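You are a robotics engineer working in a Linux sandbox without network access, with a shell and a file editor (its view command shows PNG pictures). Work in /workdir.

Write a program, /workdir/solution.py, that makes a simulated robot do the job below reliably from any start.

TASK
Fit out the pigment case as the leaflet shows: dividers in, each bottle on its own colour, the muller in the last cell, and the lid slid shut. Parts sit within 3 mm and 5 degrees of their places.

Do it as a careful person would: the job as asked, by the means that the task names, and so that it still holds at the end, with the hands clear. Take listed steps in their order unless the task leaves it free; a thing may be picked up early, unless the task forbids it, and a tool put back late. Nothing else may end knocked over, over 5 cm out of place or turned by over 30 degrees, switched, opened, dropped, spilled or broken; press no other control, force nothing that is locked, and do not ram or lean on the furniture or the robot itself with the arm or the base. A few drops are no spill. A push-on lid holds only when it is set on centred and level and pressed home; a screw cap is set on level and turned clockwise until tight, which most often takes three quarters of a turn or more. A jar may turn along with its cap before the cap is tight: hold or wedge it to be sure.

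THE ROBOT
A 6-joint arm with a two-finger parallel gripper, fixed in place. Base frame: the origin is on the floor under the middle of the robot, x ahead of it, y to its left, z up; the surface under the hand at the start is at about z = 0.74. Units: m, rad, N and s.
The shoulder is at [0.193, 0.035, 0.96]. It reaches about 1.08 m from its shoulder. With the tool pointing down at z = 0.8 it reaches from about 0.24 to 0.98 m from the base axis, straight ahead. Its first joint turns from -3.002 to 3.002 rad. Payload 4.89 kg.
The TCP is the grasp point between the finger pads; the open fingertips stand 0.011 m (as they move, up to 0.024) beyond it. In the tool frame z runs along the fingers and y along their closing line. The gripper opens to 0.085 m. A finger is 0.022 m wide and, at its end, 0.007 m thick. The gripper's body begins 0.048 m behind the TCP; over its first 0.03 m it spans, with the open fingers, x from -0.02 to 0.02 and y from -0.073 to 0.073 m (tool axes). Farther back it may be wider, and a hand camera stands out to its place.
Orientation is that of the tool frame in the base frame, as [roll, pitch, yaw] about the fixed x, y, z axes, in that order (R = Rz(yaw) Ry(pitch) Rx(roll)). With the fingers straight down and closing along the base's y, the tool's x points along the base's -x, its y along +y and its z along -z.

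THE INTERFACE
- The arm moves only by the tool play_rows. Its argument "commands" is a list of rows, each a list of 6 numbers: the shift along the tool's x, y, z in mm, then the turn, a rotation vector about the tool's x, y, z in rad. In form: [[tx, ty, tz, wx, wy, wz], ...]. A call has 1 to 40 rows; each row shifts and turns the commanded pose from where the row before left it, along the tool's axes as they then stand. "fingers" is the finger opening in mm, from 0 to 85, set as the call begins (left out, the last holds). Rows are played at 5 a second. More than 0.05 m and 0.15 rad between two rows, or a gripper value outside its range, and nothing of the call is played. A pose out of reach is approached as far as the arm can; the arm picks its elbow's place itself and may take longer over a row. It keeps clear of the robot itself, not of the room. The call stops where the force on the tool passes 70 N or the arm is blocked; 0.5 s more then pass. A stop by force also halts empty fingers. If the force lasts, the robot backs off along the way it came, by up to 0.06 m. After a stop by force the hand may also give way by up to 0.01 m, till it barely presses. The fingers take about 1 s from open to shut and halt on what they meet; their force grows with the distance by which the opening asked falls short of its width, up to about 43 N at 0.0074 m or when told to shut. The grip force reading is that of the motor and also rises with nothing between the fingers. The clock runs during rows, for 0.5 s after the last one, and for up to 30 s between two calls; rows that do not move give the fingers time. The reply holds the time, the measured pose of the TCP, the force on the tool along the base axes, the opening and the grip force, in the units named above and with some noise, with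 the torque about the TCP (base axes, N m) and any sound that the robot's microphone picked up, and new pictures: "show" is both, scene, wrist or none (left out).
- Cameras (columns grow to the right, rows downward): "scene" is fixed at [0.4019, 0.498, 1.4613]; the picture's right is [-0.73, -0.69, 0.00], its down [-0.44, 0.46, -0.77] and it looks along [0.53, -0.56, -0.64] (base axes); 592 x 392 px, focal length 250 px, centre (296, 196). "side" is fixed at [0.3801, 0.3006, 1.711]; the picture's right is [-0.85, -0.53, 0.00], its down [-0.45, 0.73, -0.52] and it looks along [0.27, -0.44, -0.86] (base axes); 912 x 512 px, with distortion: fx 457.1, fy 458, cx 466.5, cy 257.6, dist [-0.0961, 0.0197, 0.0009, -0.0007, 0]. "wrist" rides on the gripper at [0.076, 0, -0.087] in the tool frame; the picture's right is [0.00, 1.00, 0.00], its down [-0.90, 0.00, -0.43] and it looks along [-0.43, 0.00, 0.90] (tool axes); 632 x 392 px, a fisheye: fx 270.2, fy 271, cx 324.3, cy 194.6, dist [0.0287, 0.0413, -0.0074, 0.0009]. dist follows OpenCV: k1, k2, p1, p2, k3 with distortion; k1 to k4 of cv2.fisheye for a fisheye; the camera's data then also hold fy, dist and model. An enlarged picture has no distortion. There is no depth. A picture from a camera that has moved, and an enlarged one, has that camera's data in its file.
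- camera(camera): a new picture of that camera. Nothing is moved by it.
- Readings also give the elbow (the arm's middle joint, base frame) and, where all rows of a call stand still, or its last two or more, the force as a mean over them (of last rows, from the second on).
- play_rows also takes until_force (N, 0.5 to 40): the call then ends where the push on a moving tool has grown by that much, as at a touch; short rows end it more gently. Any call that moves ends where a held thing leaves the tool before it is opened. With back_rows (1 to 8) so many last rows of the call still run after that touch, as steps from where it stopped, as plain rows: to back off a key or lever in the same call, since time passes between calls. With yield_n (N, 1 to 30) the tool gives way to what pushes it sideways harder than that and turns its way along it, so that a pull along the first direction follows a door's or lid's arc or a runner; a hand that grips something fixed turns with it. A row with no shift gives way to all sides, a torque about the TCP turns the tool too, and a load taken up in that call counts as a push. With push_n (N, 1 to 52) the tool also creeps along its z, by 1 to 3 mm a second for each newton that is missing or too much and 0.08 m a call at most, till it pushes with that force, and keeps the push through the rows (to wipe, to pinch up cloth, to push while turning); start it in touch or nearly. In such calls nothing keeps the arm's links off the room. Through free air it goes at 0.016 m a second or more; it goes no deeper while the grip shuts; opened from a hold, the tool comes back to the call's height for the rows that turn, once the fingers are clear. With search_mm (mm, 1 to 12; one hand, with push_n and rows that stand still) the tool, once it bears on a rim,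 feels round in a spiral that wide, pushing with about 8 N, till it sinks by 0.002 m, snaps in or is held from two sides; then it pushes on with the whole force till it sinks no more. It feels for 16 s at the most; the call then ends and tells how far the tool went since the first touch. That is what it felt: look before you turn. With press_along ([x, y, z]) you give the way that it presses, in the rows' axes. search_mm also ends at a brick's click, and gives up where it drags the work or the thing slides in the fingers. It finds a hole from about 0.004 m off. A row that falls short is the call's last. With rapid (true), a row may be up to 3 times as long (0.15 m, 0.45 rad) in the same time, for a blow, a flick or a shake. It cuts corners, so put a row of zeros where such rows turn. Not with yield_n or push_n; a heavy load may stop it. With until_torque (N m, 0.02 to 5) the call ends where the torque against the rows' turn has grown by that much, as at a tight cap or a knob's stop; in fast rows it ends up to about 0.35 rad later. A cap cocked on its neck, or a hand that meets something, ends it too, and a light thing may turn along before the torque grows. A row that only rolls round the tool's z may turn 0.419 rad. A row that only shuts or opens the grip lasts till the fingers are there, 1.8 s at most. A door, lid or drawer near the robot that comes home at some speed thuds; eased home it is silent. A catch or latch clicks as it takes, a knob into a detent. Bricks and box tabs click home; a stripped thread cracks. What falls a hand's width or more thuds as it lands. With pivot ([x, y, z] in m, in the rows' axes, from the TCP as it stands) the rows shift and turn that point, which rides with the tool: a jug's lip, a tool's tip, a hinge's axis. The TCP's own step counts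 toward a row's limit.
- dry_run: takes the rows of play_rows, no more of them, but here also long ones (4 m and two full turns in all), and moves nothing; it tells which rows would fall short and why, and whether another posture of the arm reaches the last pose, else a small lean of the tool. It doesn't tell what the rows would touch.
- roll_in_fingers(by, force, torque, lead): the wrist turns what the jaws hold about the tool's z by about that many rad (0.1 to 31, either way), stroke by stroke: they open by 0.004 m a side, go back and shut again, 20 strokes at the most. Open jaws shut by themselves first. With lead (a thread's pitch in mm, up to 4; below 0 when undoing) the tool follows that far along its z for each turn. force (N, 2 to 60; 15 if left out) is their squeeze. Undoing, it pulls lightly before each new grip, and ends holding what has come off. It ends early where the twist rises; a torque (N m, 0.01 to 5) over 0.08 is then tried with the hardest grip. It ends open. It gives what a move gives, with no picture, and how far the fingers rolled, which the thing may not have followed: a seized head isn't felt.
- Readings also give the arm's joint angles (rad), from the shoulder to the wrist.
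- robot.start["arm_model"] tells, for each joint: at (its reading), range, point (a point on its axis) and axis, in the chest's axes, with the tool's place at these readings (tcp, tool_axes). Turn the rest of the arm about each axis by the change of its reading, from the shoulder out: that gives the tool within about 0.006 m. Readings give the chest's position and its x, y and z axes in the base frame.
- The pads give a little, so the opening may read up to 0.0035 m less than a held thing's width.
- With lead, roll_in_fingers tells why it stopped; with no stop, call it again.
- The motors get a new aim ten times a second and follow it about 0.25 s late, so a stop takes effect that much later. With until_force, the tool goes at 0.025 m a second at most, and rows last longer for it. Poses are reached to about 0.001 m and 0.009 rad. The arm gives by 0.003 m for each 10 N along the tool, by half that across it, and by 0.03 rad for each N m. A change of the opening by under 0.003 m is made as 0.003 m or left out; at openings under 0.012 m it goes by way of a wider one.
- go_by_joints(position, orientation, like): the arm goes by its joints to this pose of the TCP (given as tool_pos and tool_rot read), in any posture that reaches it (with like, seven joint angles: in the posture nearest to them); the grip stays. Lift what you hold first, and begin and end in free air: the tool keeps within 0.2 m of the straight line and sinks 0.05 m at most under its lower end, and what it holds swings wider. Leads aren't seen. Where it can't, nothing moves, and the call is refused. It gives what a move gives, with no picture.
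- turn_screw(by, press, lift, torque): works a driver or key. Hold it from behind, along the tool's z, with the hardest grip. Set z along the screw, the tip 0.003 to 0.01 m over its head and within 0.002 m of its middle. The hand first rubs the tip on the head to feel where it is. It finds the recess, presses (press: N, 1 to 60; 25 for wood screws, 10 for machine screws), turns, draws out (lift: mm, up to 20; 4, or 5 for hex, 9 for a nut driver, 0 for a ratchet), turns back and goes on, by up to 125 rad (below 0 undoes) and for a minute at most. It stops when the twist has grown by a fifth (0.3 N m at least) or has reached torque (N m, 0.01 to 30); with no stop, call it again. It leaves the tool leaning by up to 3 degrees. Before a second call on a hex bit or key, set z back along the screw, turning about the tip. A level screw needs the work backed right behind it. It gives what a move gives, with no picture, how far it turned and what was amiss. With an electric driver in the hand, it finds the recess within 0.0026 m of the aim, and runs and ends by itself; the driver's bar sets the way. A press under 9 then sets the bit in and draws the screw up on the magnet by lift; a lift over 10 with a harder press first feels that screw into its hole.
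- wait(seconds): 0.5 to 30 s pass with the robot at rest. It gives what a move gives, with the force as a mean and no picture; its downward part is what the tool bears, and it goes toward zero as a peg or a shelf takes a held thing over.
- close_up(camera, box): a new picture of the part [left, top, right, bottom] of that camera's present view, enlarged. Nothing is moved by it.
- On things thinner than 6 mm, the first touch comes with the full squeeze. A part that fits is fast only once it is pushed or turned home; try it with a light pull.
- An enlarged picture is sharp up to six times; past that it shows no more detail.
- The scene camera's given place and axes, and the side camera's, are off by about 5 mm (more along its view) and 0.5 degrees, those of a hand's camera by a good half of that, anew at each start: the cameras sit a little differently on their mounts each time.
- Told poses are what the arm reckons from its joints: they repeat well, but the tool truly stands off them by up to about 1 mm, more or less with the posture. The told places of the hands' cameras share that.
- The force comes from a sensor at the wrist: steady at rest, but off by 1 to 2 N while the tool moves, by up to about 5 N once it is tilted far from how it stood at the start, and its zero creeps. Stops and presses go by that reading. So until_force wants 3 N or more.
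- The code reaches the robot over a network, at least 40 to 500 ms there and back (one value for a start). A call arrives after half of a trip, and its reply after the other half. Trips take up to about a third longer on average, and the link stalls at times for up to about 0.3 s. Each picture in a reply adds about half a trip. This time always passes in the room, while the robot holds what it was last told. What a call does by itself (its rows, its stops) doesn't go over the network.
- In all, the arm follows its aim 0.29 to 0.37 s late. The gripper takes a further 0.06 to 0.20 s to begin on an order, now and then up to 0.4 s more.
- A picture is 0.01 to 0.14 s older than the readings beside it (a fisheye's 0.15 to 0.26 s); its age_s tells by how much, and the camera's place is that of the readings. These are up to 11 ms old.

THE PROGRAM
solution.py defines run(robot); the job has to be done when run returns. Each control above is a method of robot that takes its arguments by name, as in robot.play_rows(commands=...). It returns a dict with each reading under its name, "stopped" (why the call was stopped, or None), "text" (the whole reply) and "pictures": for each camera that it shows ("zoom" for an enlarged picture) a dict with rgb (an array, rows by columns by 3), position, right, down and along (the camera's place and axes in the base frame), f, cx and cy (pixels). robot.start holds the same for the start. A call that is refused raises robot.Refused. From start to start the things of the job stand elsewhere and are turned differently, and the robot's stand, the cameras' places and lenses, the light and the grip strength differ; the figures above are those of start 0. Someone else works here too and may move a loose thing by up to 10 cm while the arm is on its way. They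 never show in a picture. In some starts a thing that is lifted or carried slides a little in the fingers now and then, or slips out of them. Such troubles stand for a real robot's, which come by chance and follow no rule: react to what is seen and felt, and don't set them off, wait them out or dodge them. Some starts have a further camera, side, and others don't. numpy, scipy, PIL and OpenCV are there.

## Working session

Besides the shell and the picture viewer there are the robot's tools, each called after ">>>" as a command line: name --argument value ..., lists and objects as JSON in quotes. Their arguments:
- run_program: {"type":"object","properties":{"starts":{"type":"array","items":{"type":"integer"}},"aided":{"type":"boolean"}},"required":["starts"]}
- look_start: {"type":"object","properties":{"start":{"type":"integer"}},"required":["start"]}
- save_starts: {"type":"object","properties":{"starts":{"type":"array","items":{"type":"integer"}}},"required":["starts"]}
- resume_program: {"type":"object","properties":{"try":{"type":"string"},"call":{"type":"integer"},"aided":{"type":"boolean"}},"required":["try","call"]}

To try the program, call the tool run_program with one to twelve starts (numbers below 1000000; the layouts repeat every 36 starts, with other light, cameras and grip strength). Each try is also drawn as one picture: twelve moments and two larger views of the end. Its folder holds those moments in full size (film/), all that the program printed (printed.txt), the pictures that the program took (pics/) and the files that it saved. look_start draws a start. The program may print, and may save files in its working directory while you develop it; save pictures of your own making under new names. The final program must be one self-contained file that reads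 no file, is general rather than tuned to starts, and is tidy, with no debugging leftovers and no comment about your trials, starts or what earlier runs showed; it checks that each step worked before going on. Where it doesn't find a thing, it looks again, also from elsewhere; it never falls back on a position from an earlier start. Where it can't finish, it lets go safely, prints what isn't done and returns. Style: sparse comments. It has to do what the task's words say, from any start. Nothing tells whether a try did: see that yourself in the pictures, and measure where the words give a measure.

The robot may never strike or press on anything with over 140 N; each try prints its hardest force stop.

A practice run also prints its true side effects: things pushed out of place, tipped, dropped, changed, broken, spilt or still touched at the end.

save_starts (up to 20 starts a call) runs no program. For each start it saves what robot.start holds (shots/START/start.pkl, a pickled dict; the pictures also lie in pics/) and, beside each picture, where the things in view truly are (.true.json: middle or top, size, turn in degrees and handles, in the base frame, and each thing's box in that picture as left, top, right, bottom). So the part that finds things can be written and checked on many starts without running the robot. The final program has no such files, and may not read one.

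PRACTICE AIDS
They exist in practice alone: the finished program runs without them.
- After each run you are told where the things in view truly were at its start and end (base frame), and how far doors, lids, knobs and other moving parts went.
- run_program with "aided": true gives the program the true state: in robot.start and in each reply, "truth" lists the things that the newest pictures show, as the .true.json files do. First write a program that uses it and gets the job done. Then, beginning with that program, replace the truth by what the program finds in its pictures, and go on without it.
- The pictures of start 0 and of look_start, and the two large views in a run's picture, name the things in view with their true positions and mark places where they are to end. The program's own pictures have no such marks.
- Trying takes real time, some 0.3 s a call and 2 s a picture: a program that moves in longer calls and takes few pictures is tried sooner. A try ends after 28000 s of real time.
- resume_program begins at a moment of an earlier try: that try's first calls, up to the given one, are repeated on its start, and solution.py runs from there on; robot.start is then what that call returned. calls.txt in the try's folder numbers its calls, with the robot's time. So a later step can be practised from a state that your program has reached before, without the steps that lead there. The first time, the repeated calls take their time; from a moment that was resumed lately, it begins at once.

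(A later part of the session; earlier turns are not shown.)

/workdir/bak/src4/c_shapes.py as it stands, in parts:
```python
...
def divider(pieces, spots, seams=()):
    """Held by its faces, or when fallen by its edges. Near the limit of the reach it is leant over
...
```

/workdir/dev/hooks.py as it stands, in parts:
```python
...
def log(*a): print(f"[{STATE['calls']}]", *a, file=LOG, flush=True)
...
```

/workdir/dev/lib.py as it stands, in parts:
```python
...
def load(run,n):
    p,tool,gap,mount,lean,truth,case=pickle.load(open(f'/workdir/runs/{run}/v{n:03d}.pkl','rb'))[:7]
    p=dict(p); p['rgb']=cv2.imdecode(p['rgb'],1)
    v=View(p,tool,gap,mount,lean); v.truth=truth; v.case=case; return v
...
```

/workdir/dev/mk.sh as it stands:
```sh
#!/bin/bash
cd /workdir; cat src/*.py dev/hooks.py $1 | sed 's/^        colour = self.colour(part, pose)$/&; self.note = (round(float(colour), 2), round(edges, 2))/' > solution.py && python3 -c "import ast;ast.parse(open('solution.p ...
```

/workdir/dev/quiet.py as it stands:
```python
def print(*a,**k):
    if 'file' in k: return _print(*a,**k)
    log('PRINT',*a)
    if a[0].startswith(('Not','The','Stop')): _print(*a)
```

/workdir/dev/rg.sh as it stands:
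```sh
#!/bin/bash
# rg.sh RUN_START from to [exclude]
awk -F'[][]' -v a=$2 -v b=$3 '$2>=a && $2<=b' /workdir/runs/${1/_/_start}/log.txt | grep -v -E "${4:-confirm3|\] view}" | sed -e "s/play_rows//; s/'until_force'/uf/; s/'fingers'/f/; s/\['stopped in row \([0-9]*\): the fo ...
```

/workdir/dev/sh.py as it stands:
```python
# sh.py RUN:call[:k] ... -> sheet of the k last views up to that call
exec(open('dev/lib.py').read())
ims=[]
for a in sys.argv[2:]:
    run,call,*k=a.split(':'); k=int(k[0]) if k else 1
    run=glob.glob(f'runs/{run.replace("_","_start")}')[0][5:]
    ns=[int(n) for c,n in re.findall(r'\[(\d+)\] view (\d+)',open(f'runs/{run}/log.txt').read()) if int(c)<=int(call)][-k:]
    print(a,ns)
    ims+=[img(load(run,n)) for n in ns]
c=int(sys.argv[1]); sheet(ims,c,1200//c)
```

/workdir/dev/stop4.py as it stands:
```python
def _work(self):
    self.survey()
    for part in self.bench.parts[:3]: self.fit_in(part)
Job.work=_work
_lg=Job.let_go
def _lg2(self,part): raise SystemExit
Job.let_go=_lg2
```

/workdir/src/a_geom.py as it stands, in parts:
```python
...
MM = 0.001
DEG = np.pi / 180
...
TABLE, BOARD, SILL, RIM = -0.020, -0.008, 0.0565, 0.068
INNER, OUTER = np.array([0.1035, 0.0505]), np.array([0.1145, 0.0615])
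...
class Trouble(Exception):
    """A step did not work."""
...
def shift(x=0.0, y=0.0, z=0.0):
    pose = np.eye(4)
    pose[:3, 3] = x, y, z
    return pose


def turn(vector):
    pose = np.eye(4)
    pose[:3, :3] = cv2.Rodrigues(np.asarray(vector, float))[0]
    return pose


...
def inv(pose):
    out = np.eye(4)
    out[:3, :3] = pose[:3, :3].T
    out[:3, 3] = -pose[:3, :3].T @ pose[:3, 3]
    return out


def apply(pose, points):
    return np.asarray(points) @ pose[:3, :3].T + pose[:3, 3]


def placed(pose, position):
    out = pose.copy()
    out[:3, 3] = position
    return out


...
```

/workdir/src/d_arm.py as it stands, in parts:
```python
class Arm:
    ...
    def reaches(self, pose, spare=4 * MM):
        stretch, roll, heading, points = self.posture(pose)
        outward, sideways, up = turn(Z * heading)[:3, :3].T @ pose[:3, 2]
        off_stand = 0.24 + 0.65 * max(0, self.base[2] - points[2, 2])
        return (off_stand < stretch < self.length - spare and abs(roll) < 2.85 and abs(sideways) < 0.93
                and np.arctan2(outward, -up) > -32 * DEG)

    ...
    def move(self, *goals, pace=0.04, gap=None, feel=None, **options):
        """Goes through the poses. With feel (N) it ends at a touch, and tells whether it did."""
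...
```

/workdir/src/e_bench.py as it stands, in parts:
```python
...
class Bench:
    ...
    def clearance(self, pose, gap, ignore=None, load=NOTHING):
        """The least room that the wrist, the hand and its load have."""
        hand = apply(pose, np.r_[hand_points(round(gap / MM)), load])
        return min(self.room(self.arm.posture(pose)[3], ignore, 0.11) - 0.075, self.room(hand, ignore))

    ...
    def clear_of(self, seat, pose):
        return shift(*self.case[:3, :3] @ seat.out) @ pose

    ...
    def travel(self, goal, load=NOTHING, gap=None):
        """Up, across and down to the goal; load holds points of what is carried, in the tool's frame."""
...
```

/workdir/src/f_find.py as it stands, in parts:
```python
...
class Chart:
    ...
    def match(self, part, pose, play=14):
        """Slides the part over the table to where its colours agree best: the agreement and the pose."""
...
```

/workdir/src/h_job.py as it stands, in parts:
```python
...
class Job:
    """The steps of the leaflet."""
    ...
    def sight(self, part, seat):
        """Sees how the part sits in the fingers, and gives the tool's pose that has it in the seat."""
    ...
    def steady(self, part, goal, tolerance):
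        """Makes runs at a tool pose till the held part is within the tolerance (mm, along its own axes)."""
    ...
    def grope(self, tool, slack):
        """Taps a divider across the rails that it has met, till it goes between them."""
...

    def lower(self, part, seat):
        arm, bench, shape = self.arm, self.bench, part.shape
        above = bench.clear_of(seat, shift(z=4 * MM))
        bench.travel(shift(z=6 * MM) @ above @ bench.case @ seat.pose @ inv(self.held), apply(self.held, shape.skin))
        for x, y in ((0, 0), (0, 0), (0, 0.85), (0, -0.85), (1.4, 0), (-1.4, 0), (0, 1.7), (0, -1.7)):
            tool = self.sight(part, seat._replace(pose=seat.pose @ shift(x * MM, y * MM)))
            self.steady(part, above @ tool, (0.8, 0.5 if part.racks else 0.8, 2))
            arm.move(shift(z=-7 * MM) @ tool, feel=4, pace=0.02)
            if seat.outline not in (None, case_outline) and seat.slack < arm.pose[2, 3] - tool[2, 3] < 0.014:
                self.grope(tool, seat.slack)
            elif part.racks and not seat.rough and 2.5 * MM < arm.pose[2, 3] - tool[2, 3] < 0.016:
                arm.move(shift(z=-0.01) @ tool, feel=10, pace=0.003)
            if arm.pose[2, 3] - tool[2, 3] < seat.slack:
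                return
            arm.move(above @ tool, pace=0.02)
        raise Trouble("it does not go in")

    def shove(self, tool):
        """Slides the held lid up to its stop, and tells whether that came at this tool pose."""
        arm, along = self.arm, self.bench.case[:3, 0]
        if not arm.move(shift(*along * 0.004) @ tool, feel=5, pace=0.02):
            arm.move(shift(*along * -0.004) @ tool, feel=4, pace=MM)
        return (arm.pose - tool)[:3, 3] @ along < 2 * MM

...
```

View /workdir/pics/m.png

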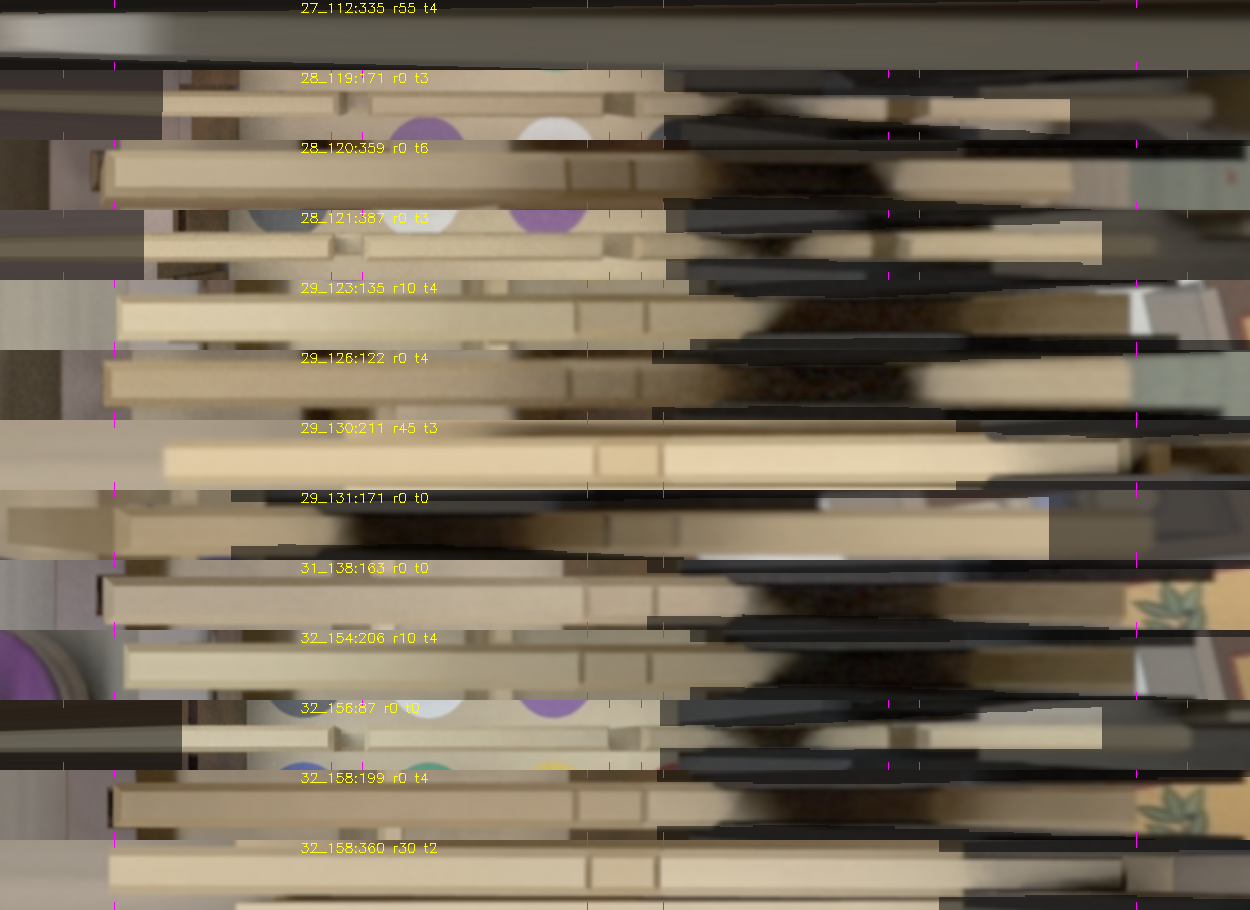

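```bash
cd /workdir && python3 - <<'E'
p='src/h_job.py'; s=open(p).read()
a=s.index("    def lower(self, part, seat):"); b=s.index("    def shove(self, tool):")
new='''    def level(self, part, seat):
        """Presses a divider on the wall that runs alongside its seat, which sets it level in the fingers."""
        arm, bench = self.arm, self.bench
        wall = -np.abs(seat.pose[:2, 1]) * (INNER + OUTER) / 2
        tool = bench.case @ placed(seat.pose, [*wall, RIM]) @ inv(self.held)
        over = shift(z=0.015) @ tool
        if arm.reaches(over, 0) and arm.reaches(tool, 0) and bench.clearance(tool, arm.gap) > 5 * MM:
            bench.travel(over, apply(self.held, part.shape.skin))
            arm.move(shift(z=-0.012) @ tool, feel=14, pace=0.002)

    def lower(self, part, seat):
        arm, bench, skin = self.arm, self.bench, part.shape.skin
        above, in_slots = bench.clear_of(seat, shift(z=4 * MM)), part.racks and seat.outline is case_outline
        offsets = (0, 0), (0, 0), (0, 0.85), (0, -0.85), (1.4, 0), (-1.4, 0), (0, 1.7), (0, -1.7)
        for attempt, (x, y) in enumerate(offsets):
            if in_slots or not attempt:
                bench.travel(shift(z=6 * MM) @ above @ bench.case @ seat.pose @ inv(self.held), apply(self.held, skin))
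            tool = self.sight(part, seat._replace(pose=seat.pose @ shift(x * MM, y * MM)))
            self.steady(part, above @ tool, (0.8, 0.5 if part.racks else 0.8, 2))
            arm.move(shift(z=-7 * MM) @ tool, feel=4, pace=0.02)
            if seat.outline not in (None, case_outline) and seat.slack < arm.pose[2, 3] - tool[2, 3] < 0.014:
                self.grope(tool, seat.slack)
            elif part.racks and not seat.rough and 2.5 * MM < arm.pose[2, 3] - tool[2, 3] < 0.016:
                arm.move(shift(z=-0.01) @ tool, feel=10, pace=0.003)
            if arm.pose[2, 3] - tool[2, 3] < seat.slack:
                return
            arm.move(above @ tool, pace=0.02)
            if in_slots:
                self.level(part, seat)
        raise Trouble("it does not go in")

'''
open(p,'w').write(s[:a]+new+s[b:])
E
sed -i 's/parts\[:3\]/parts[:4]/; /_lg/d' dev/stop4.py; cat dev/stop4.py; dev/mk.sh "dev/full.py dev/quiet.py dev/stop4.py"; awk 'length>120' src/*.py
```

```text
def _work(self):
    self.survey()
    for part in self.bench.parts[:4]: self.fit_in(part)
Job.work=_work
```

>>> run_program --starts '[158,154,152,126,146]' --aided true

```text
start 158: the program ran to its end; ended at 753 s after 301 calls; force stops 0; side effects: none; picture: runs/033_start158/film.png
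truly, at the start (base frame, m): long divider middle [0.704, -0.27, 0.772], turned -90.0 degrees; short divider middle [0.929, -0.615, 0.772], turned -90.0 degrees; short divider middle [0.879, -0.615, 0.772], turned -90.0 degrees; short divider middle [0.829, -0.615, 0.772], turned -90.0 degrees; ultramarine bottle middle [0.686, -0.094, 0.778], turned 155.0 degrees; malachite bottle middle [0.807, 0.089, 0.778], turned -178.0 degrees; yellow ochre bottle middle [0.609, 0.071, 0.761], turned 93.0 degrees; cinnabar bottle middle [0.596, -0.179, 0.76], turned -98.0 degrees; vine black bottle middle [0.881, 0.042, 0.778], turned 163.0 degrees; chalk white bottle middle [0.77, -0.092, 0.778], turned 37.0 degrees; violet earth bottle middle [0.882, -0.03, 0.778], turned 98.0 degrees; stone muller middle [0.782, -0.018, 0.778], turned -113.0 degrees; sliding lid middle [0.729, -0.56, 0.773], turned -90.0 degrees
truly, at the end (base frame, m): long divider middle [0.849, -0.27, 0.777], turned 90.0 degrees; short divider middle [0.849, -0.322, 0.777], turned 180.0 degrees; short divider middle [0.849, -0.27, 0.777], turned 0.0 degrees; short divider middle [0.849, -0.217, 0.777], turned 0.0 degrees; ultramarine bottle middle [0.686, -0.094, 0.778], turned 155.0 degrees; malachite bottle middle [0.807, 0.089, 0.778], turned -178.0 degrees; yellow ochre bottle middle [0.609, 0.071, 0.761], turned 93.0 degrees; cinnabar bottle middle [0.596, -0.179, 0.76], turned -98.0 degrees; vine black bottle middle [0.881, 0.042, 0.778], turned 163.0 degrees; chalk white bottle middle [0.77, -0.092, 0.778], turned 37.0 degrees; violet earth bottle middle [0.882, -0.03, 0.778], turned 98.0 degrees; stone muller middle [0.782, -0.018, 0.778], turned -113.0 degrees; sliding lid middle [0.729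, -0.56, 0.773], turned -90.0 degrees; pigment case middle [0.849, -0.27, 0.79], turned -90.0 degrees; pigment case work board middle [0.809, -0.3, 0.752], turned -90.0 degrees; pigment case leaflet middle [1.069, -0.3, 0.873], turned -90.0 degrees
Not done: ultramarine, malachite, yellow ochre, cinnabar, vine black, chalk white, violet earth, muller, lid

start 154: the program ran to its end; ended at 489 s after 192 calls; force stops 0; side effects: none; picture: runs/033_start154/film.png
truly, at the start (base frame, m): long divider middle [0.704, -0.12, 0.772], turned -90.0 degrees; short divider middle [0.929, -0.465, 0.772], turned -90.0 degrees; short divider middle [0.879, -0.465, 0.772], turned -90.0 degrees; short divider middle [0.829, -0.465, 0.772], turned -90.0 degrees; ultramarine bottle middle [0.6, 0.186, 0.76], turned 88.0 degrees; malachite bottle middle [0.981, 0.159, 0.771], turned -81.0 degrees; yellow ochre bottle middle [0.818, 0.311, 0.76], turned -165.0 degrees; cinnabar bottle middle [0.744, 0.217, 0.778], turned -149.0 degrees; vine black bottle middle [0.858, 0.124, 0.778], turned 103.0 degrees; chalk white bottle middle [0.943, 0.242, 0.778], turned -85.0 degrees; violet earth bottle middle [0.743, -0.107, 0.778], turned 7.0 degrees; stone muller middle [0.67, 0.066, 0.778], turned -71.0 degrees; sliding lid middle [0.729, -0.41, 0.773], turned -90.0 degrees; pigment case work board middle [0.809, -0.15, 0.752], turned -90.0 degrees
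truly, at the end (base frame, m): long divider middle [0.85, -0.12, 0.777], turned 90.0 degrees; short divider middle [0.85, -0.172, 0.777], turned 0.0 degrees; short divider middle [0.849, -0.119, 0.777], turned 180.0 degrees; short divider middle [0.85, -0.066, 0.777], turned 180.0 degrees; ultramarine bottle middle [0.6, 0.186, 0.76], turned 88.0 degrees; malachite bottle middle [0.981, 0.159, 0.771], turned -81.0 degrees; yellow ochre bottle middle [0.818, 0.311, 0.76], turned -165.0 degrees; cinnabar bottle middle [0.744, 0.217, 0.778], turned -149.0 degrees; vine black bottle middle [0.858, 0.124, 0.778], turned 103.0 degrees; chalk white bottle middle [0.943, 0.242, 0.778], turned -85.0 degrees; violet earth bottle middle [0.743, -0.107, 0.778], turned 6.0 degrees; stone muller middle [0.67, 0.066, 0.778], turned -71.0 degrees; sliding lid middle [0.729, -0.41, 0.773], turned -90.0 degrees; pigment case middle [0.849, -0.12, 0.79], turned -90.0 degrees; pigment case leaflet middle [1.069, -0.15, 0.873], turned -90.0 degrees; pigment case work board middle [0.809, -0.15, 0.752], turned -90.0 degrees
Not done: ultramarine, malachite, yellow ochre, cinnabar, vine black, chalk white, violet earth, muller, lid

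start 152: the program ran to its end; ended at 412 s after 177 calls; force stops 0; side effects: none; picture: runs/033_start152/film.png
truly, at the start (base frame, m): long divider middle [0.554, -0.12, 0.772], turned -90.0 degrees; short divider middle [0.779, -0.465, 0.772], turned -90.0 degrees; short divider middle [0.729, -0.465, 0.772], turned -90.0 degrees; short divider middle [0.679, -0.465, 0.772], turned -90.0 degrees; ultramarine bottle middle [0.519, 0.132, 0.778], turned -19.0 degrees; malachite bottle middle [0.604, 0.111, 0.778], turned -103.0 degrees; yellow ochre bottle middle [0.693, 0.301, 0.761], turned -15.0 degrees; cinnabar bottle middle [0.549, 0.049, 0.778], turned -87.0 degrees; vine black bottle middle [0.83, 0.238, 0.771], turned 117.0 degrees; chalk white bottle middle [0.568, 0.229, 0.778], turned 61.0 degrees; violet earth bottle middle [0.795, 0.162, 0.778], turned -155.0 degrees; stone muller middle [0.691, 0.155, 0.778], turned -143.0 degrees; sliding lid middle [0.579, -0.41, 0.773], turned -90.0 degrees
truly, at the end (base frame, m): long divider middle [0.7, -0.12, 0.777], turned 90.0 degrees; short divider middle [0.7, -0.173, 0.777], turned 180.0 degrees; short divider middle [0.7, -0.12, 0.777], turned 180.0 degrees; short divider middle [0.7, -0.067, 0.777], turned -180.0 degrees; ultramarine bottle middle [0.519, 0.132, 0.778], turned -19.0 degrees; malachite bottle middle [0.604, 0.111, 0.778], turned -103.0 degrees; yellow ochre bottle middle [0.693, 0.301, 0.761], turned -15.0 degrees; cinnabar bottle middle [0.549, 0.049, 0.778], turned -88.0 degrees; vine black bottle middle [0.83, 0.238, 0.771], turned 117.0 degrees; chalk white bottle middle [0.568, 0.229, 0.778], turned 61.0 degrees; violet earth bottle middle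 [0.795, 0.162, 0.778], turned -155.0 degrees; stone muller middle [0.691, 0.155, 0.778], turned -143.0 degrees; sliding lid middle [0.579, -0.41, 0.773], turned -90.0 degrees; pigment case middle [0.699, -0.12, 0.79], turned -90.0 degrees; pigment case leaflet middle [0.919, -0.15, 0.873], turned -90.0 degrees; pigment case work board middle [0.659, -0.15, 0.752], turned -90.0 degrees
Not done: ultramarine, malachite, yellow ochre, cinnabar, vine black, chalk white, violet earth, muller, lid

start 126: the program ran to its end; ended at 602 s after 256 calls; force stops 0; side effects: none; picture: runs/033_start126/film.png
truly, at the start (base frame, m): long divider middle [0.604, -0.22, 0.772], turned -90.0 degrees; short divider middle [0.829, -0.565, 0.772], turned -90.0 degrees; short divider middle [0.779, -0.565, 0.772], turned -90.0 degrees; short divider middle [0.729, -0.565, 0.772], turned -90.0 degrees; ultramarine bottle middle [0.509, -0.029, 0.761], turned 105.0 degrees; malachite bottle middle [0.575, 0.207, 0.76], turned 175.0 degrees; yellow ochre bottle middle [0.766, 0.11, 0.778], turned 38.0 degrees; cinnabar bottle middle [0.639, -0.069, 0.778], turned -84.0 degrees; vine black bottle middle [0.908, 0.133, 0.761], turned 97.0 degrees; chalk white bottle middle [0.599, 0.054, 0.778], turned 39.0 degrees; violet earth bottle middle [0.841, 0.029, 0.778], turned -123.0 degrees; stone muller middle [0.719, 0.035, 0.778], turned -90.0 degrees; sliding lid middle [0.629, -0.51, 0.773], turned -90.0 degrees; pigment case work board middle [0.709, -0.25, 0.752], turned -90.0 degrees; pigment case middle [0.749, -0.22, 0.79], turned -90.0 degrees
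truly, at the end (base frame, m): long divider middle [0.75, -0.22, 0.777], turned 90.0 degrees; short divider middle [0.75, -0.273, 0.777], turned -180.0 degrees; short divider middle [0.75, -0.22, 0.777], turned 0.0 degrees; short divider middle [0.75, -0.167, 0.777], turned 180.0 degrees; ultramarine bottle middle [0.509, -0.029, 0.761], turned 105.0 degrees; malachite bottle middle [0.575, 0.207, 0.76], turned 175.0 degrees; yellow ochre bottle middle [0.766, 0.11, 0.778], turned 38.0 degrees; cinnabar bottle middle [0.639, -0.069, 0.778], turned -84.0 degrees; vine black bottle middle [0.908, 0.133, 0.761], turned 97.0 degrees; chalk white bottle middle [0.599, 0.054, 0.778], turned 39.0 degrees; violet earth bottle middle [0.841, 0.029, 0.778], turned -123.0 degrees; stone muller middle [0.719, 0.035, 0.778], turned -90.0 degrees; sliding lid middle [0.629, -0.51, 0.773], turned -90.0 degrees; pigment case middle [0.75, -0.22, 0.79], turned -90.0 degrees; pigment case leaflet middle [0.969, -0.25, 0.873], turned -90.0 degrees; pigment case work board middle [0.709, -0.25, 0.752], turned -90.0 degrees
Not done: ultramarine, malachite, yellow ochre, cinnabar, vine black, chalk white, violet earth, muller, lid

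start 146: the program ran to its end; ended at 810 s after 345 calls; force stops 0; side effects: none; picture: runs/033_start146/film.png
truly, at the start (base frame, m): long divider middle [0.704, -0.27, 0.772], turned -90.0 degrees; short divider middle [0.929, -0.615, 0.772], turned -90.0 degrees; short divider middle [0.879, -0.615, 0.772], turned -90.0 degrees; short divider middle [0.829, -0.615, 0.772], turned -90.0 degrees; ultramarine bottle middle [0.636, -0.313, 0.771], turned 102.0 degrees; malachite bottle middle [0.733, -0.094, 0.778], turned -77.0 degrees; yellow ochre bottle middle [0.608, -0.14, 0.761], turned 87.0 degrees; cinnabar bottle middle [0.642, 0.117, 0.771], turned 73.0 degrees; vine black bottle middle [0.924, 0.093, 0.778], turned 152.0 degrees; chalk white bottle middle [0.766, 0.092, 0.778], turned 110.0 degrees; violet earth bottle middle [0.954, -0.024, 0.778], turned 104.0 degrees; stone muller middle [0.845, 0.051, 0.778], turned 111.0 degrees; sliding lid middle [0.729, -0.56, 0.773], turned -90.0 degrees; pigment case middle [0.849, -0.27, 0.79], turned -90.0 degrees
truly, at the end (base frame, m): long divider middle [0.849, -0.269, 0.777], turned 90.0 degrees; short divider middle [0.849, -0.322, 0.777], turned 0.0 degrees; short divider middle [0.849, -0.269, 0.777], turned 0.0 degrees; short divider middle [0.849, -0.216, 0.777], turned 0.0 degrees; ultramarine bottle middle [0.636, -0.313, 0.771], turned 102.0 degrees; malachite bottle middle [0.733, -0.094, 0.778], turned -77.0 degrees; yellow ochre bottle middle [0.608, -0.14, 0.761], turned 87.0 degrees; cinnabar bottle middle [0.642, 0.117, 0.771], turned 73.0 degrees; vine black bottle middle [0.924, 0.093, 0.778], turned 152.0 degrees; chalk white bottle middle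 [0.766, 0.092, 0.778], turned 110.0 degrees; violet earth bottle middle [0.954, -0.024, 0.778], turned 104.0 degrees; stone muller middle [0.845, 0.051, 0.778], turned 111.0 degrees; sliding lid middle [0.729, -0.56, 0.773], turned -90.0 degrees; pigment case middle [0.849, -0.269, 0.79], turned -90.0 degrees; pigment case work board middle [0.809, -0.3, 0.752], turned -90.0 degrees; pigment case leaflet middle [1.069, -0.3, 0.873], turned -90.0 degrees
Not done: ultramarine, malachite, yellow ochre, cinnabar, vine black, chalk white, violet earth, muller, lid
```

```bash
cd /workdir && cat src/*.py > solution.py; cat > dev/lv.sh <<'E'
for d in runs/$1*; do echo "== $d"; awk '/SIGHT/{last=$0; if(p){print; p=0}} /until_force.: 14/{print last; print; p=1} /PRINT/{print}' $d/log.txt | uniq | sed 's/  */ /g; s/case \[[^]]*\]//; s/ at \[[^]]*\]//; s/play_rows//; s/short divider/sd/; s/stopped in row//; s/the commanded.*//' | cut -c1-190; done
E
bash dev/lv.sh 033
```

```text
== runs/033_start126
[117] PRINT sd:  21: the held thing left the tool; 
[194] PRINT sd:  5: the held thing left the tool; 
[236] SIGHT sd slid [ -0.1 -0.1 0.2 -13.7 8.6 -0.3]  [0.89, 0.9, 0.89, 0.92] true [20.9 -0.3 32.3] tilt 0.9 ERR [-0.3 0.6 -0.3] ttilt 0
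[243] .  16 {'until_force': 14} [0.7755, -0.1104, 0.8731] F [0.1, -0.4, 1.7] T [0.06, -0.02, 0.02] g 0.0048 27.7 [' 13: the force on the tool']
[246] SIGHT sd slid [-0.5 -0.3 -0.2 -1.1 7.9 -0.7]  [0.88, 0.88, 0.87, 0.93] true [21.3 -0.7 32.2] tilt 0.3 ERR [ 0.5 0.7 -0.1] ttilt 1
[256] PRINT Not done: ultramarine, malachite, yellow ochre, cinnabar, vine black, chalk white, violet earth, muller, lid
== runs/033_start146
[105] SIGHT long divider slid [ 0.5 0.1 0.1 5.2 2.9 -1.3]  [0.85, 0.87, 0.86, 0.94] true [27.8 -0.6 30.2] tilt 0.2 ERR [ 0.6 -1.2 0.8] ttilt 0
[114] .  16 {'until_force': 14} [0.7938, -0.2956, 0.8729] F [0.1, 0.5, 1.2] T [-0.05, -0.05, -0.02] g 0.0049 24.5 [' 15: the force on the tool']
[116] SIGHT long divider slid [ 0.6 -0.2 0.3 0.9 -1.4 1. ]  [0.74, 0.76, 0.76, 0.95] true [27.3 -0.2 27.5] tilt 0.7 ERR [ 0. -0.2 -2.3] ttilt 0
[123] .  16 {'until_force': 14} [0.7944, -0.2955, 0.8721] F [-1.45, 3.01, 13.25] T [-0.19, 0.04, 0.0] g 0.0049 24.6 [' 16: the force on the tool']
[125] SIGHT long divider slid [-0.1 0.1 -0.4 -1.7 -4.5 -0.6]  [0.86, 0.88, 0.88, 0.95] true [27.8 0.2 27.2] tilt 0.7 ERR [-0.2 -0.9 -2.3] ttilt 0
[134] .  16 {'until_force': 14} [0.7941, -0.2958, 0.8721] F [-0.79, 1.62, 13.97] T [-0.03, 0.04, -0.03] g 0.0049 24.8 [' 16: the force on the tool']
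[136] SIGHT long divider slid [ 0.2 0.2 -0.1 -0.6 -6.2 1.4]  [0.88, 0.89, 0.88, 0.96] true [27.1 -0. 26.9] tilt 0.6 ERR [ 0.2 -0.1 -2.6] ttilt 0
[145] .  16 {'until_force': 14} [0.7939, -0.2958, 0.8711] F [-2.3, 1.92, 13.76] T [0.02, 0.11, 0.0] g 0.0049 24.8 
[147] SIGHT long divider slid [ 0.9 0.1 -2.3 -2.1 -1.7 -1.9]  [0.86, 0.9, 0.88, 0.94] true [27.9 -0.3 26.1] tilt 0.2 ERR [ 0.5 -0.1 -1.1] ttilt 0
[152] .  16 {'until_force': 14} [0.794, -0.2957, 0.8702] F [-2.78, 2.48, 15.81] T [-0.06, -0.01, 0.0] g 0.0049 24.1 [' 16: the force on the tool']
[154] SIGHT long divider slid [ 0.9 -0.1 0.5 2.7 -47.7 0.9]  [0.87, 0.91, 0.87, 0.96] true [27.2 -0.3 28.6] tilt 2.9 ERR [ 0.3 0.1 -0.4] ttilt 3
[290] PRINT sd: a move fell short
[345] PRINT Not done: ultramarine, malachite, yellow ochre, cinnabar, vine black, chalk white, violet earth, muller, lid
== runs/033_start152
[177] PRINT Not done: ultramarine, malachite, yellow ochre, cinnabar, vine black, chalk white, violet earth, muller, lid
== runs/033_start154
[192] PRINT Not done: ultramarine, malachite, yellow ochre, cinnabar, vine black, chalk white, violet earth, muller, lid
== runs/033_start158
[132] PRINT sd:  6: the held thing left the tool; 
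[241] PRINT sd:  10: the held thing left the tool; 
[273] PRINT sd:  15: the held thing left the tool; 
[301] PRINT Not done: ultramarine, malachite, yellow ochre, cinnabar, vine black, chalk white, violet earth, muller, lid
```

```bash
cd /workdir && dev/rg.sh 033_146 99 162 | cut -c1-210; python3 dev/sh.py 2 033_146:105 033_146:136 033_146:154
```

```text
[99] . 29 {uf: 5} [0.7039, -0.2427, 0.8225] F [-0.04, 0.27, 0.59] g 0.0228 0.0 
[100] . 5 {uf: 5} [0.7038, -0.2427, 0.802] F [-0.18, 0.97, 0.58] g 0.0228 0.0 
[101] . 4 {f: 0.0} [0.7038, -0.2427, 0.802] F [-0.27, 1.13, 0.57] g 0.0049 24.2 
[101] HELD long divider [26. 0. 29.4] true [27.3 -0.3 30. ]
[102] . 6 {} [0.7048, -0.2427, 0.8199] F [-0.21, 0.55, -0.17] g 0.0049 24.0 
[103] . 40 {} [0.82, -0.2852, 0.8953] F [0.04, -0.13, -0.02] g 0.0049 24.3 
[104] . 6 {} [0.8486, -0.2958, 0.8892] F [0.0, 0.23, 0.54] g 0.0049 24.4 
[105] SIGHT long divider slid [ 0.5 0.1 0.1 5.2 2.9 -1.3] case [-0. 0.5 0.6] [0.85, 0.87, 0.86, 0.94] true [27.8 -0.6 30.2] at [-0.1 -1. 99.1] tilt 0.2 ERR [ 0.6 -1.2 0.8] ttilt 0
[106] . 3 {} [0.8491, -0.2963, 0.8833] F [-0.02, 0.36, 0.4] g 0.0049 24.3 
[107] . 3 {} [0.8494, -0.2965, 0.886] F [-0.05, 0.47, 0.73] g 0.0049 24.5 
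[108] . 3 {} [0.849, -0.2962, 0.8833] F [0.2, -0.18, 0.3] g 0.0049 24.6 
[109] . 3 {} [0.8497, -0.2955, 0.8863] F [0.06, 0.33, 0.09] g 0.0049 24.3 
[110] . 3 {} [0.8495, -0.2957, 0.8831] F [0.07, 0.25, 0.85] g 0.0049 24.0 
[111] . 11 {uf: 4} [0.8494, -0.2966, 0.8495] F [-0.1, 1.0, 0.4] g 0.0049 24.6 STOP5
[112] . 8 {} [0.8495, -0.2957, 0.8832] F [0.06, 0.04, -0.07] g 0.0049 24.6 
[113] . 14 {} [0.7932, -0.2955, 0.8899] F [0.38, 0.79, -0.05] g 0.0049 23.9 
[114] . 16 {uf: 14} [0.7938, -0.2956, 0.8729] F [0.1, 0.5, 1.2] g 0.0049 24.5 STOP15
[115] . 14 {} [0.85, -0.296, 0.8888] F [-0.41, 0.47, 0.38] g 0.0049 24.6 
[116] SIGHT long divider slid [ 0.6 -0.2 0.3 0.9 -1.4 1. ] case [-1.1 -0.3 0.7] [0.74, 0.76, 0.76, 0.95] true [27.3 -0.2 27.5] at [ 1. 0.7 98.1] tilt 0.7 ERR [ 0. -0.2 -2.3] ttilt 0
[117] . 3 {} [0.85, -0.2954, 0.8833] F [-0.1, 0.23, 0.28] g 0.0049 24.2 
[118] . 3 {} [0.8496, -0.2953, 0.8859] F [-0.19, 0.22, 0.01] g 0.0049 24.3 
[119] . 3 {} [0.8494, -0.295, 0.8832] F [0.2, 0.3, 0.35] g 0.0049 24.3 
[120] . 11 {uf: 4} [0.8495, -0.2953, 0.8619] F [0.0, 0.1, -0.3] g 0.0049 24.6 STOP4
[121] . 4 {} [0.8496, -0.2956, 0.8844] F [-0.04, 0.94, 0.14] g 0.0049 24.2 
[122] . 14 {} [0.7935, -0.2955, 0.8907] F [0.07, 0.43, 0.1] g 0.0049 24.7 
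[123] . 16 {uf: 14} [0.7944, -0.2955, 0.8721] F [-1.45, 3.01, 13.25] g 0.0049 24.6 STOP16
[124] . 14 {} [0.8507, -0.2956, 0.8894] F [0.06, 0.98, 0.12] g 0.0049 24.7 
[125] SIGHT long divider slid [-0.1 0.1 -0.4 -1.7 -4.5 -0.6] case [-0.1 0. 0.4] [0.86, 0.88, 0.88, 0.95] true [27.8 0.2 27.2] at [ 0.8 1.5 99. ] tilt 0.7 ERR [-0.2 -0.9 -2.3] ttilt 0
[126] . 3 {} [0.8497, -0.2954, 0.8831] F [0.24, 1.09, 0.08] g 0.0049 24.1 
[127] . 3 {} [0.8489, -0.2949, 0.8863] F [0.5, 0.83, 0.49] g 0.0049 24.5 
[128] . 3 {} [0.849, -0.2951, 0.8827] F [0.22, 1.1, -0.03] g 0.0049 24.6 
[129] . 3 {} [0.849, -0.2949, 0.8858] F [0.02, 0.95, 0.07] g 0.0049 24.6 
[130] . 3 {} [0.8483, -0.2956, 0.883] F [-0.05, 0.49, 0.31] g 0.0049 24.1 
[131] . 11 {uf: 4} [0.8489, -0.2958, 0.8568] F [-0.1, 0.3, -0.4] g 0.0049 24.5 STOP4
[132] . 8 {} [0.8489, -0.2959, 0.8838] F [-0.07, 0.4, 0.2] g 0.0049 24.7 
[133] . 10 {} [0.7939, -0.296, 0.8908] F [-0.01, 0.44, 0.51] g 0.0049 24.6 
[134] . 16 {uf: 14} [0.7941, -0.2958, 0.8721] F [-0.79, 1.62, 13.97] g 0.0049 24.8 STOP16
[135] . 14 {} [0.8508, -0.2961, 0.8889] F [-0.18, -0.04, 0.59] g 0.0049 24.5 
[136] SIGHT long divider slid [ 0.2 0.2 -0.1 -0.6 -6.2 1.4] case [-0.2 0.1 -0.1] [0.88, 0.89, 0.88, 0.96] true [27.1 -0. 26.9] at [ 1.2 1.8 98.7] tilt 0.6 ERR [ 0.2 -0.1 -2.6] ttilt 0
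[137] . 3 {} [0.8507, -0.2962, 0.8828] F [0.17, 0.47, 0.67] g 0.0049 24.4 
[138] . 3 {} [0.8502, -0.296, 0.8855] F [-0.11, 0.67, -0.35] g 0.0049 24.7 
[139] . 3 {} [0.8507, -0.2948, 0.8823] F [0.15, 0.43, 0.81] g 0.0049 24.4 
[140] . 3 {} [0.8501, -0.2959, 0.8853] F [0.18, 0.45, 0.08] g 0.0049 24.2 
[141] . 3 {} [0.8502, -0.2952, 0.8827] F [-0.47, 0.3, 0.08] g 0.0049 24.5 
[142] . 11 {uf: 4} [0.8505, -0.2955, 0.8608] F [0.2, 0.8, 0.2] g 0.0049 23.9 STOP4
[143] . 4 {} [0.8505, -0.2954, 0.8828] F [-0.19, 0.64, -0.18] g 0.0049 24.1 
[144] . 14 {} [0.794, -0.2955, 0.8901] F [-0.18, 0.53, 0.4] g 0.0049 24.4 
[145] . 16 {uf: 14} [0.7939, -0.2958, 0.8711] F [-2.3, 1.92, 13.76] g 0.0049 24.8 
[146] . 15 {} [0.8491, -0.2952, 0.8898] F [-0.09, 0.51, 0.79] g 0.0049 23.9 
[147] SIGHT long divider slid [ 0.9 0.1 -2.3 -2.1 -1.7 -1.9] case [ 0.2 0.2 -0.7] [0.86, 0.9, 0.88, 0.94] true [27.9 -0.3 26.1] at [ -1.1 -0.1 102.2] tilt 0.2 ERR [ 0.5 -0.1 -1.1] ttilt 0
[148] . 3 {} [0.8492, -0.2953, 0.881] F [0.12, 0.45, 0.49] g 0.0049 24.4 
[149] . 11 {uf: 4} [0.8493, -0.2953, 0.8612] F [-0.3, 1.0, 0.5] g 0.0049 24.2 STOP4
[150] . 7 {} [0.8498, -0.2948, 0.8812] F [0.17, 0.34, -0.15] g 0.0049 24.4 
[151] . 10 {} [0.7938, -0.296, 0.8877] F [-0.07, 0.64, 1.14] g 0.0049 24.6 
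[152] . 16 {uf: 14} [0.794, -0.2957, 0.8702] F [-2.78, 2.48, 15.81] g 0.0049 24.1 STOP16
[153] . 14 {} [0.8501, -0.2965, 0.8864] F [0.28, 0.61, 0.66] g 0.0049 24.2 
[154] SIGHT long divider slid [ 0.9 -0.1 0.5 2.7 -47.7 0.9] case [-0. -0.2 0.4] [0.87, 0.91, 0.87, 0.96] true [27.2 -0.3 28.6] at [ 0.8 0.9 96.9] tilt 2.9 ERR [ 0.3 0.1 -0.4] ttilt 3
[155] . 3 {} [0.8498, -0.2988, 0.8808] F [0.1, 1.21, 0.32] g 0.0049 24.3 
[156] . 3 {} [0.8502, -0.2988, 0.8839] F [0.4, 0.8, 0.1] g 0.0049 24.1 
[157] . 3 {} [0.8499, -0.2984, 0.8807] F [-0.07, 0.76, 0.43] g 0.0049 24.6 
[158] . 3 {} [0.8488, -0.2982, 0.8839] F [0.47, 0.72, 0.3] g 0.0049 24.7 
[159] . 3 {} [0.8495, -0.2986, 0.8807] F [0.11, 1.01, 0.66] g 0.0049 24.7 
[160] . 3 {} [0.8494, -0.2984, 0.8838] F [-0.16, 0.46, 0.26] g 0.0049 24.3 
[161] . 3 {} [0.8497, -0.2984, 0.8808] F [-0.01, 0.65, 0.62] g 0.0049 24.0 
[162] . 3 {} [0.8491, -0.2984, 0.8838] F [-0.34, 0.28, 0.47] g 0.0049 24.4 
033_146:105 [50]
033_146:136 [53]
033_146:154 [55]
```

View /workdir/pics/m.png

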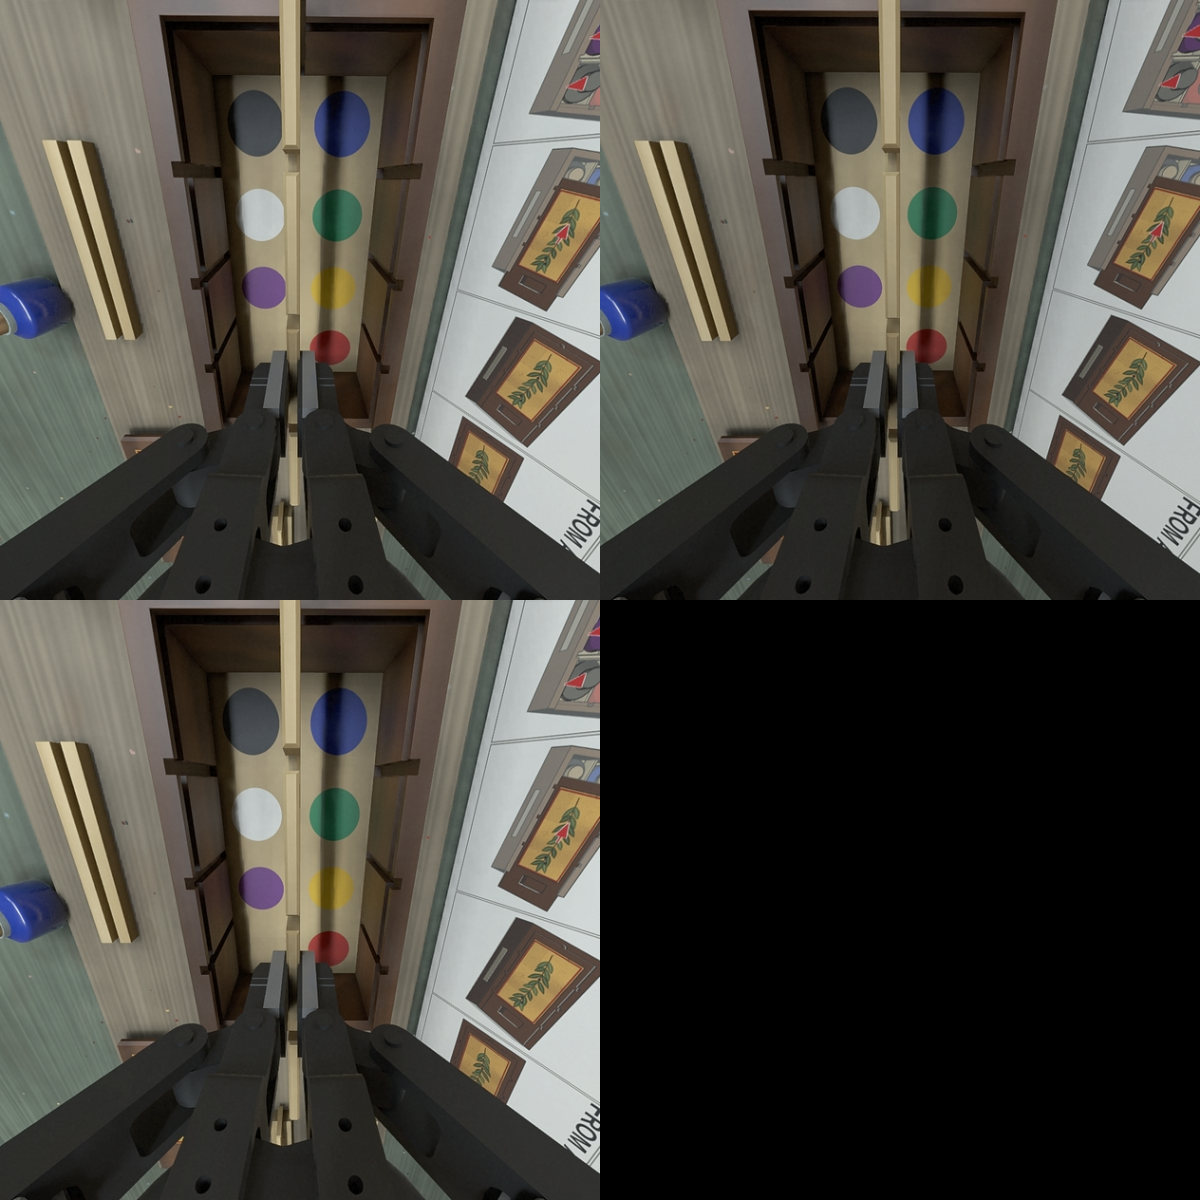

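```bash
cd /workdir && cat > dev/t32.py <<'E'
exec(open('dev/lib.py').read())
import collections
C=collections.Counter(); rows=[]
for f in sorted(glob.glob('runs/02[2-9]_*/log.txt')+glob.glob('runs/03*/log.txt')):
    run=f.split('/')[1]; n=0; cur=None; vn=None
    for l in open(f):
        if m:=re.match(r'\[(\d+)\] view (\d+)',l): vn=int(m[2])
        if 'HELD' in l: n=0
        if m:=re.match(r'\[(\d+)\] SIGHT (\w+) divider.* true \[([^]]*)\] at \[([^]]*)\] tilt ([\d.]+) ERR \[([^]]*)\] ttilt (\d+)',l):
            at=np.array(m[4].split(),float)
            if abs(at[1])<8 and abs(at[0])<70 and float(m[5])<20:
                n+=1; cur=(run,int(m[1]),m[2],n,np.array(m[3].split(),float)*MM,int(m[7]),vn,round(at[0]/53)*.053)
            else: cur=None
        elif cur and "'until_force': 4" in l:
            pos=np.array(re.findall(r'\} \[([^]]*)\]',l)[0].split(','),float); v=load(run,cur[6])
            c=[t for t in v.truth if t['name']=='pigment case']
            if c:
                K=shift(*c[0]['centre'][:2],.76)@turn(Z*c[0]['yaw']*DEG); mid=apply(inv(K),apply(placed(v.tool,pos),cur[4]))-[cur[7],0,.017]
                lw,side=(mid[0],mid[1]) if cur[2]=='long' else (mid[1],mid[0])
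                sgn=np.sign((inv(K)@v.tool)[0 if cur[2]=='long' else 1,0])
                rows.append((run[1:3]+run[8:],cur[1],cur[2],cur[3],round(lw*sgn*1e3,1),round(side*1e3,1),round(mid[2]*1e3),cur[5]))
            cur=None
for k in('long','short'):
    R=[r for r in rows if r[2]==k and r[7]<90]; ok=[r for r in R if r[6]<16]
    print(k,'ok by attempt',sorted(collections.Counter(r[3] for r in ok).items()),'tried',sorted(collections.Counter(r[3] for r in R).items()))
    F=np.array([r[4:6] for r in R if r[3]==1]); print(' first-attempt offset toward camera / side: mean',F.mean(0),'sd',F.std(0))
    print('; '.join(f'{r[0]} #{r[3]} l{r[4]} s{r[5]} h{r[6]} t{r[7]}' for r in R if r[6]>=16))
E
python3 dev/t32.py
```

```text
long ok by attempt [(1, 58), (2, 1), (3, 1), (4, 1), (6, 1)] tried [(1, 62), (2, 4), (3, 3), (4, 2), (5, 1), (6, 1)]
 first-attempt offset toward camera / side: mean [-0.04  0.22] sd [0.69 0.48]
27t114 #1 l-1.4 s-0.5 h64 t0; 28t119 #1 l-1.0 s-0.9 h61 t3; 28t119 #2 l-1.2 s0.2 h60 t5; 28t119 #3 l-1.1 s0.5 h58 t5; 32t152 #1 l0.6 s-0.2 h37 t0; 32t152 #2 l0.6 s-0.3 h24 t7; 33t146 #1 l1.2 s-0.2 h42 t0; 33t146 #2 l0.7 s0.5 h57 t0; 33t146 #3 l0.8 s0.2 h52 t0; 33t146 #4 l0.6 s1.7 h57 t0; 33t146 #5 l1.9 s0.2 h58 t0
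short ok by attempt [(1, 151), (2, 8), (4, 1), (5, 3), (6, 1)] tried [(1, 167), (2, 16), (3, 8), (4, 8), (5, 7), (6, 4), (7, 3), (8, 3)]
 first-attempt offset toward camera / side: mean [-0.16 -0.14] sd [0.7  0.54]
23t107 #1 l-0.8 s-1.0 h66 t0; 23t110 #1 l-1.7 s-0.7 h67 t1; 23t110 #1 l-1.1 s-1.1 h66 t0; 23t110 #2 l-0.9 s-0.7 h66 t0; 23t110 #3 l-0.5 s-0.2 h66 t1; 23t110 #4 l-0.4 s-1.5 h64 t2; 26t114 #1 l-1.6 s0.2 h68 t0; 26t114 #2 l-2.0 s-0.2 h66 t0; 26t114 #3 l-0.9 s0.6 h67 t1; 26t114 #4 l0.4 s-1.1 h67 t1; 26t115 #1 l-1.4 s0.8 h65 t2; 26t115 #2 l-1.4 s-0.7 h65 t1; 26t115 #3 l-0.4 s1.0 h65 t1; 28t120 #1 l-0.8 s1.2 h70 t6; 28t120 #2 l-0.8 s1.1 h69 t5; 28t120 #3 l-0.5 s-0.1 h67 t4; 28t120 #4 l-0.4 s1.8 h69 t3; 28t122 #1 l1.0 s-0.2 h66 t0; 28t122 #2 l2.0 s0.3 h66 t2; 28t122 #3 l2.2 s-1.5 h64 t2; 28t122 #4 l2.1 s1.0 h64 t4; 28t122 #5 l4.2 s-0.2 h63 t4; 28t122 #6 l0.9 s-0.6 h63 t5; 28t122 #7 l3.4 s-1.9 h62 t6; 28t122 #8 l4.3 s1.8 h61 t8; 29t126 #1 l-0.1 s-0.5 h63 t4; 29t126 #2 l0.4 s-0.5 h38 t4; 29t126 #3 l-0.2 s-0.3 h64 t4; 29t126 #4 l-1.7 s0.6 h64 t4; 29t126 #5 l0.6 s-0.2 h62 t5; 29t126 #6 l-2.7 s-0.0 h64 t5; 29t126 #7 l-1.4 s-1.2 h72 t5; 29t126 #8 l-0.3 s1.1 h64 t4; 29t134 #1 l-1.2 s-0.5 h67 t0; 32t148 #1 l-0.6 s-0.9 h66 t1; 32t150 #1 l-0.7 s0.3 h67 t0; 32t151 #1 l0.8 s-0.7 h66 t1; 32t154 #1 l-1.4 s-0.3 h66 t0; 32t154 #1 l-0.2 s0.1 h62 t4; 32t154 #2 l-0.3 s-0.3 h62 t4; 32t154 #3 l-1.4 s0.6 h64 t4; 32t154 #4 l-1.0 s-1.1 h72 t5; 32t154 #5 l1.6 s0.7 h66 t2; 32t158 #1 l-1.5 s0.9 h64 t4; 32t158 #2 l-1.1 s0.2 h64 t4; 32t158 #3 l-2.1 s0.7 h64 t4; 32t158 #4 l-2.8 s-1.0 h68 t4; 32t158 #5 l1.1 s-0.6 h64 t1; 32t158 #6 l0.9 s-0.6 h63 t5; 32t158 #7 l1.9 s1.6 h61 t7; 32t158 #8 l3.3 s-2.6 h62 t9; 33t126 #1 l-0.5 s-0.5 h66 t0
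```

```bash
cd /workdir && python3 - <<'E'
p='src/h_job.py'; s=open(p).read()
s=s.replace('''            arm.move(shift(z=-0.012) @ tool, feel=14, pace=0.002)
''','''            if arm.move(shift(z=-0.012) @ tool, feel=10, pace=0.002):
                self.held = inv(shift(z=arm.pose[2, 3] - tool[2, 3]) @ tool) @ tool @ self.held
''')
s=s.replace("offsets = (0, 0), (0, 0), (0, 0.85), (0, -0.85), (1.4, 0), (-1.4, 0), (0, 1.7), (0, -1.7)","offsets = (0, 0), (0, 0), (1, 0), (-1, 0), (0, 1), (0, -1), (2, 0), (-2, 0), (0, 2), (0, -2)")
s=s.replace("for attempt, (x, y) in enumerate(offsets):","for attempt, offset in enumerate(np.multiply(offsets, 0.9 * MM)):").replace("seat.pose @ shift(x * MM, y * MM)))","seat.pose @ shift(*offset)))")
open(p,'w').write(s)
E
cat > dev/pitch.py <<'E'
_tk=Job.take; _rng=np.random.default_rng()
def _tk2(self,part,grasp,gap,pose):
    if part.paint!='wood' or grasp.cost>3 : return _tk(self,part,grasp,gap,pose)
    a=_rng.choice([-4,4,5,3])*DEG; P=shift(-.02,0,.015)@turn(Y*-a)@shift(.02,0,-.015)
    _tk(self,part,grasp._replace(pose=grasp.pose@inv(P)),gap,pose); self.held=inv(P)@self.held; log('PRINT pitched',a/DEG)
Job.take=_tk2
E
dev/mk.sh "dev/full.py dev/quiet.py dev/stop4.py dev/pitch.py"
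```

```text
(no output)
```

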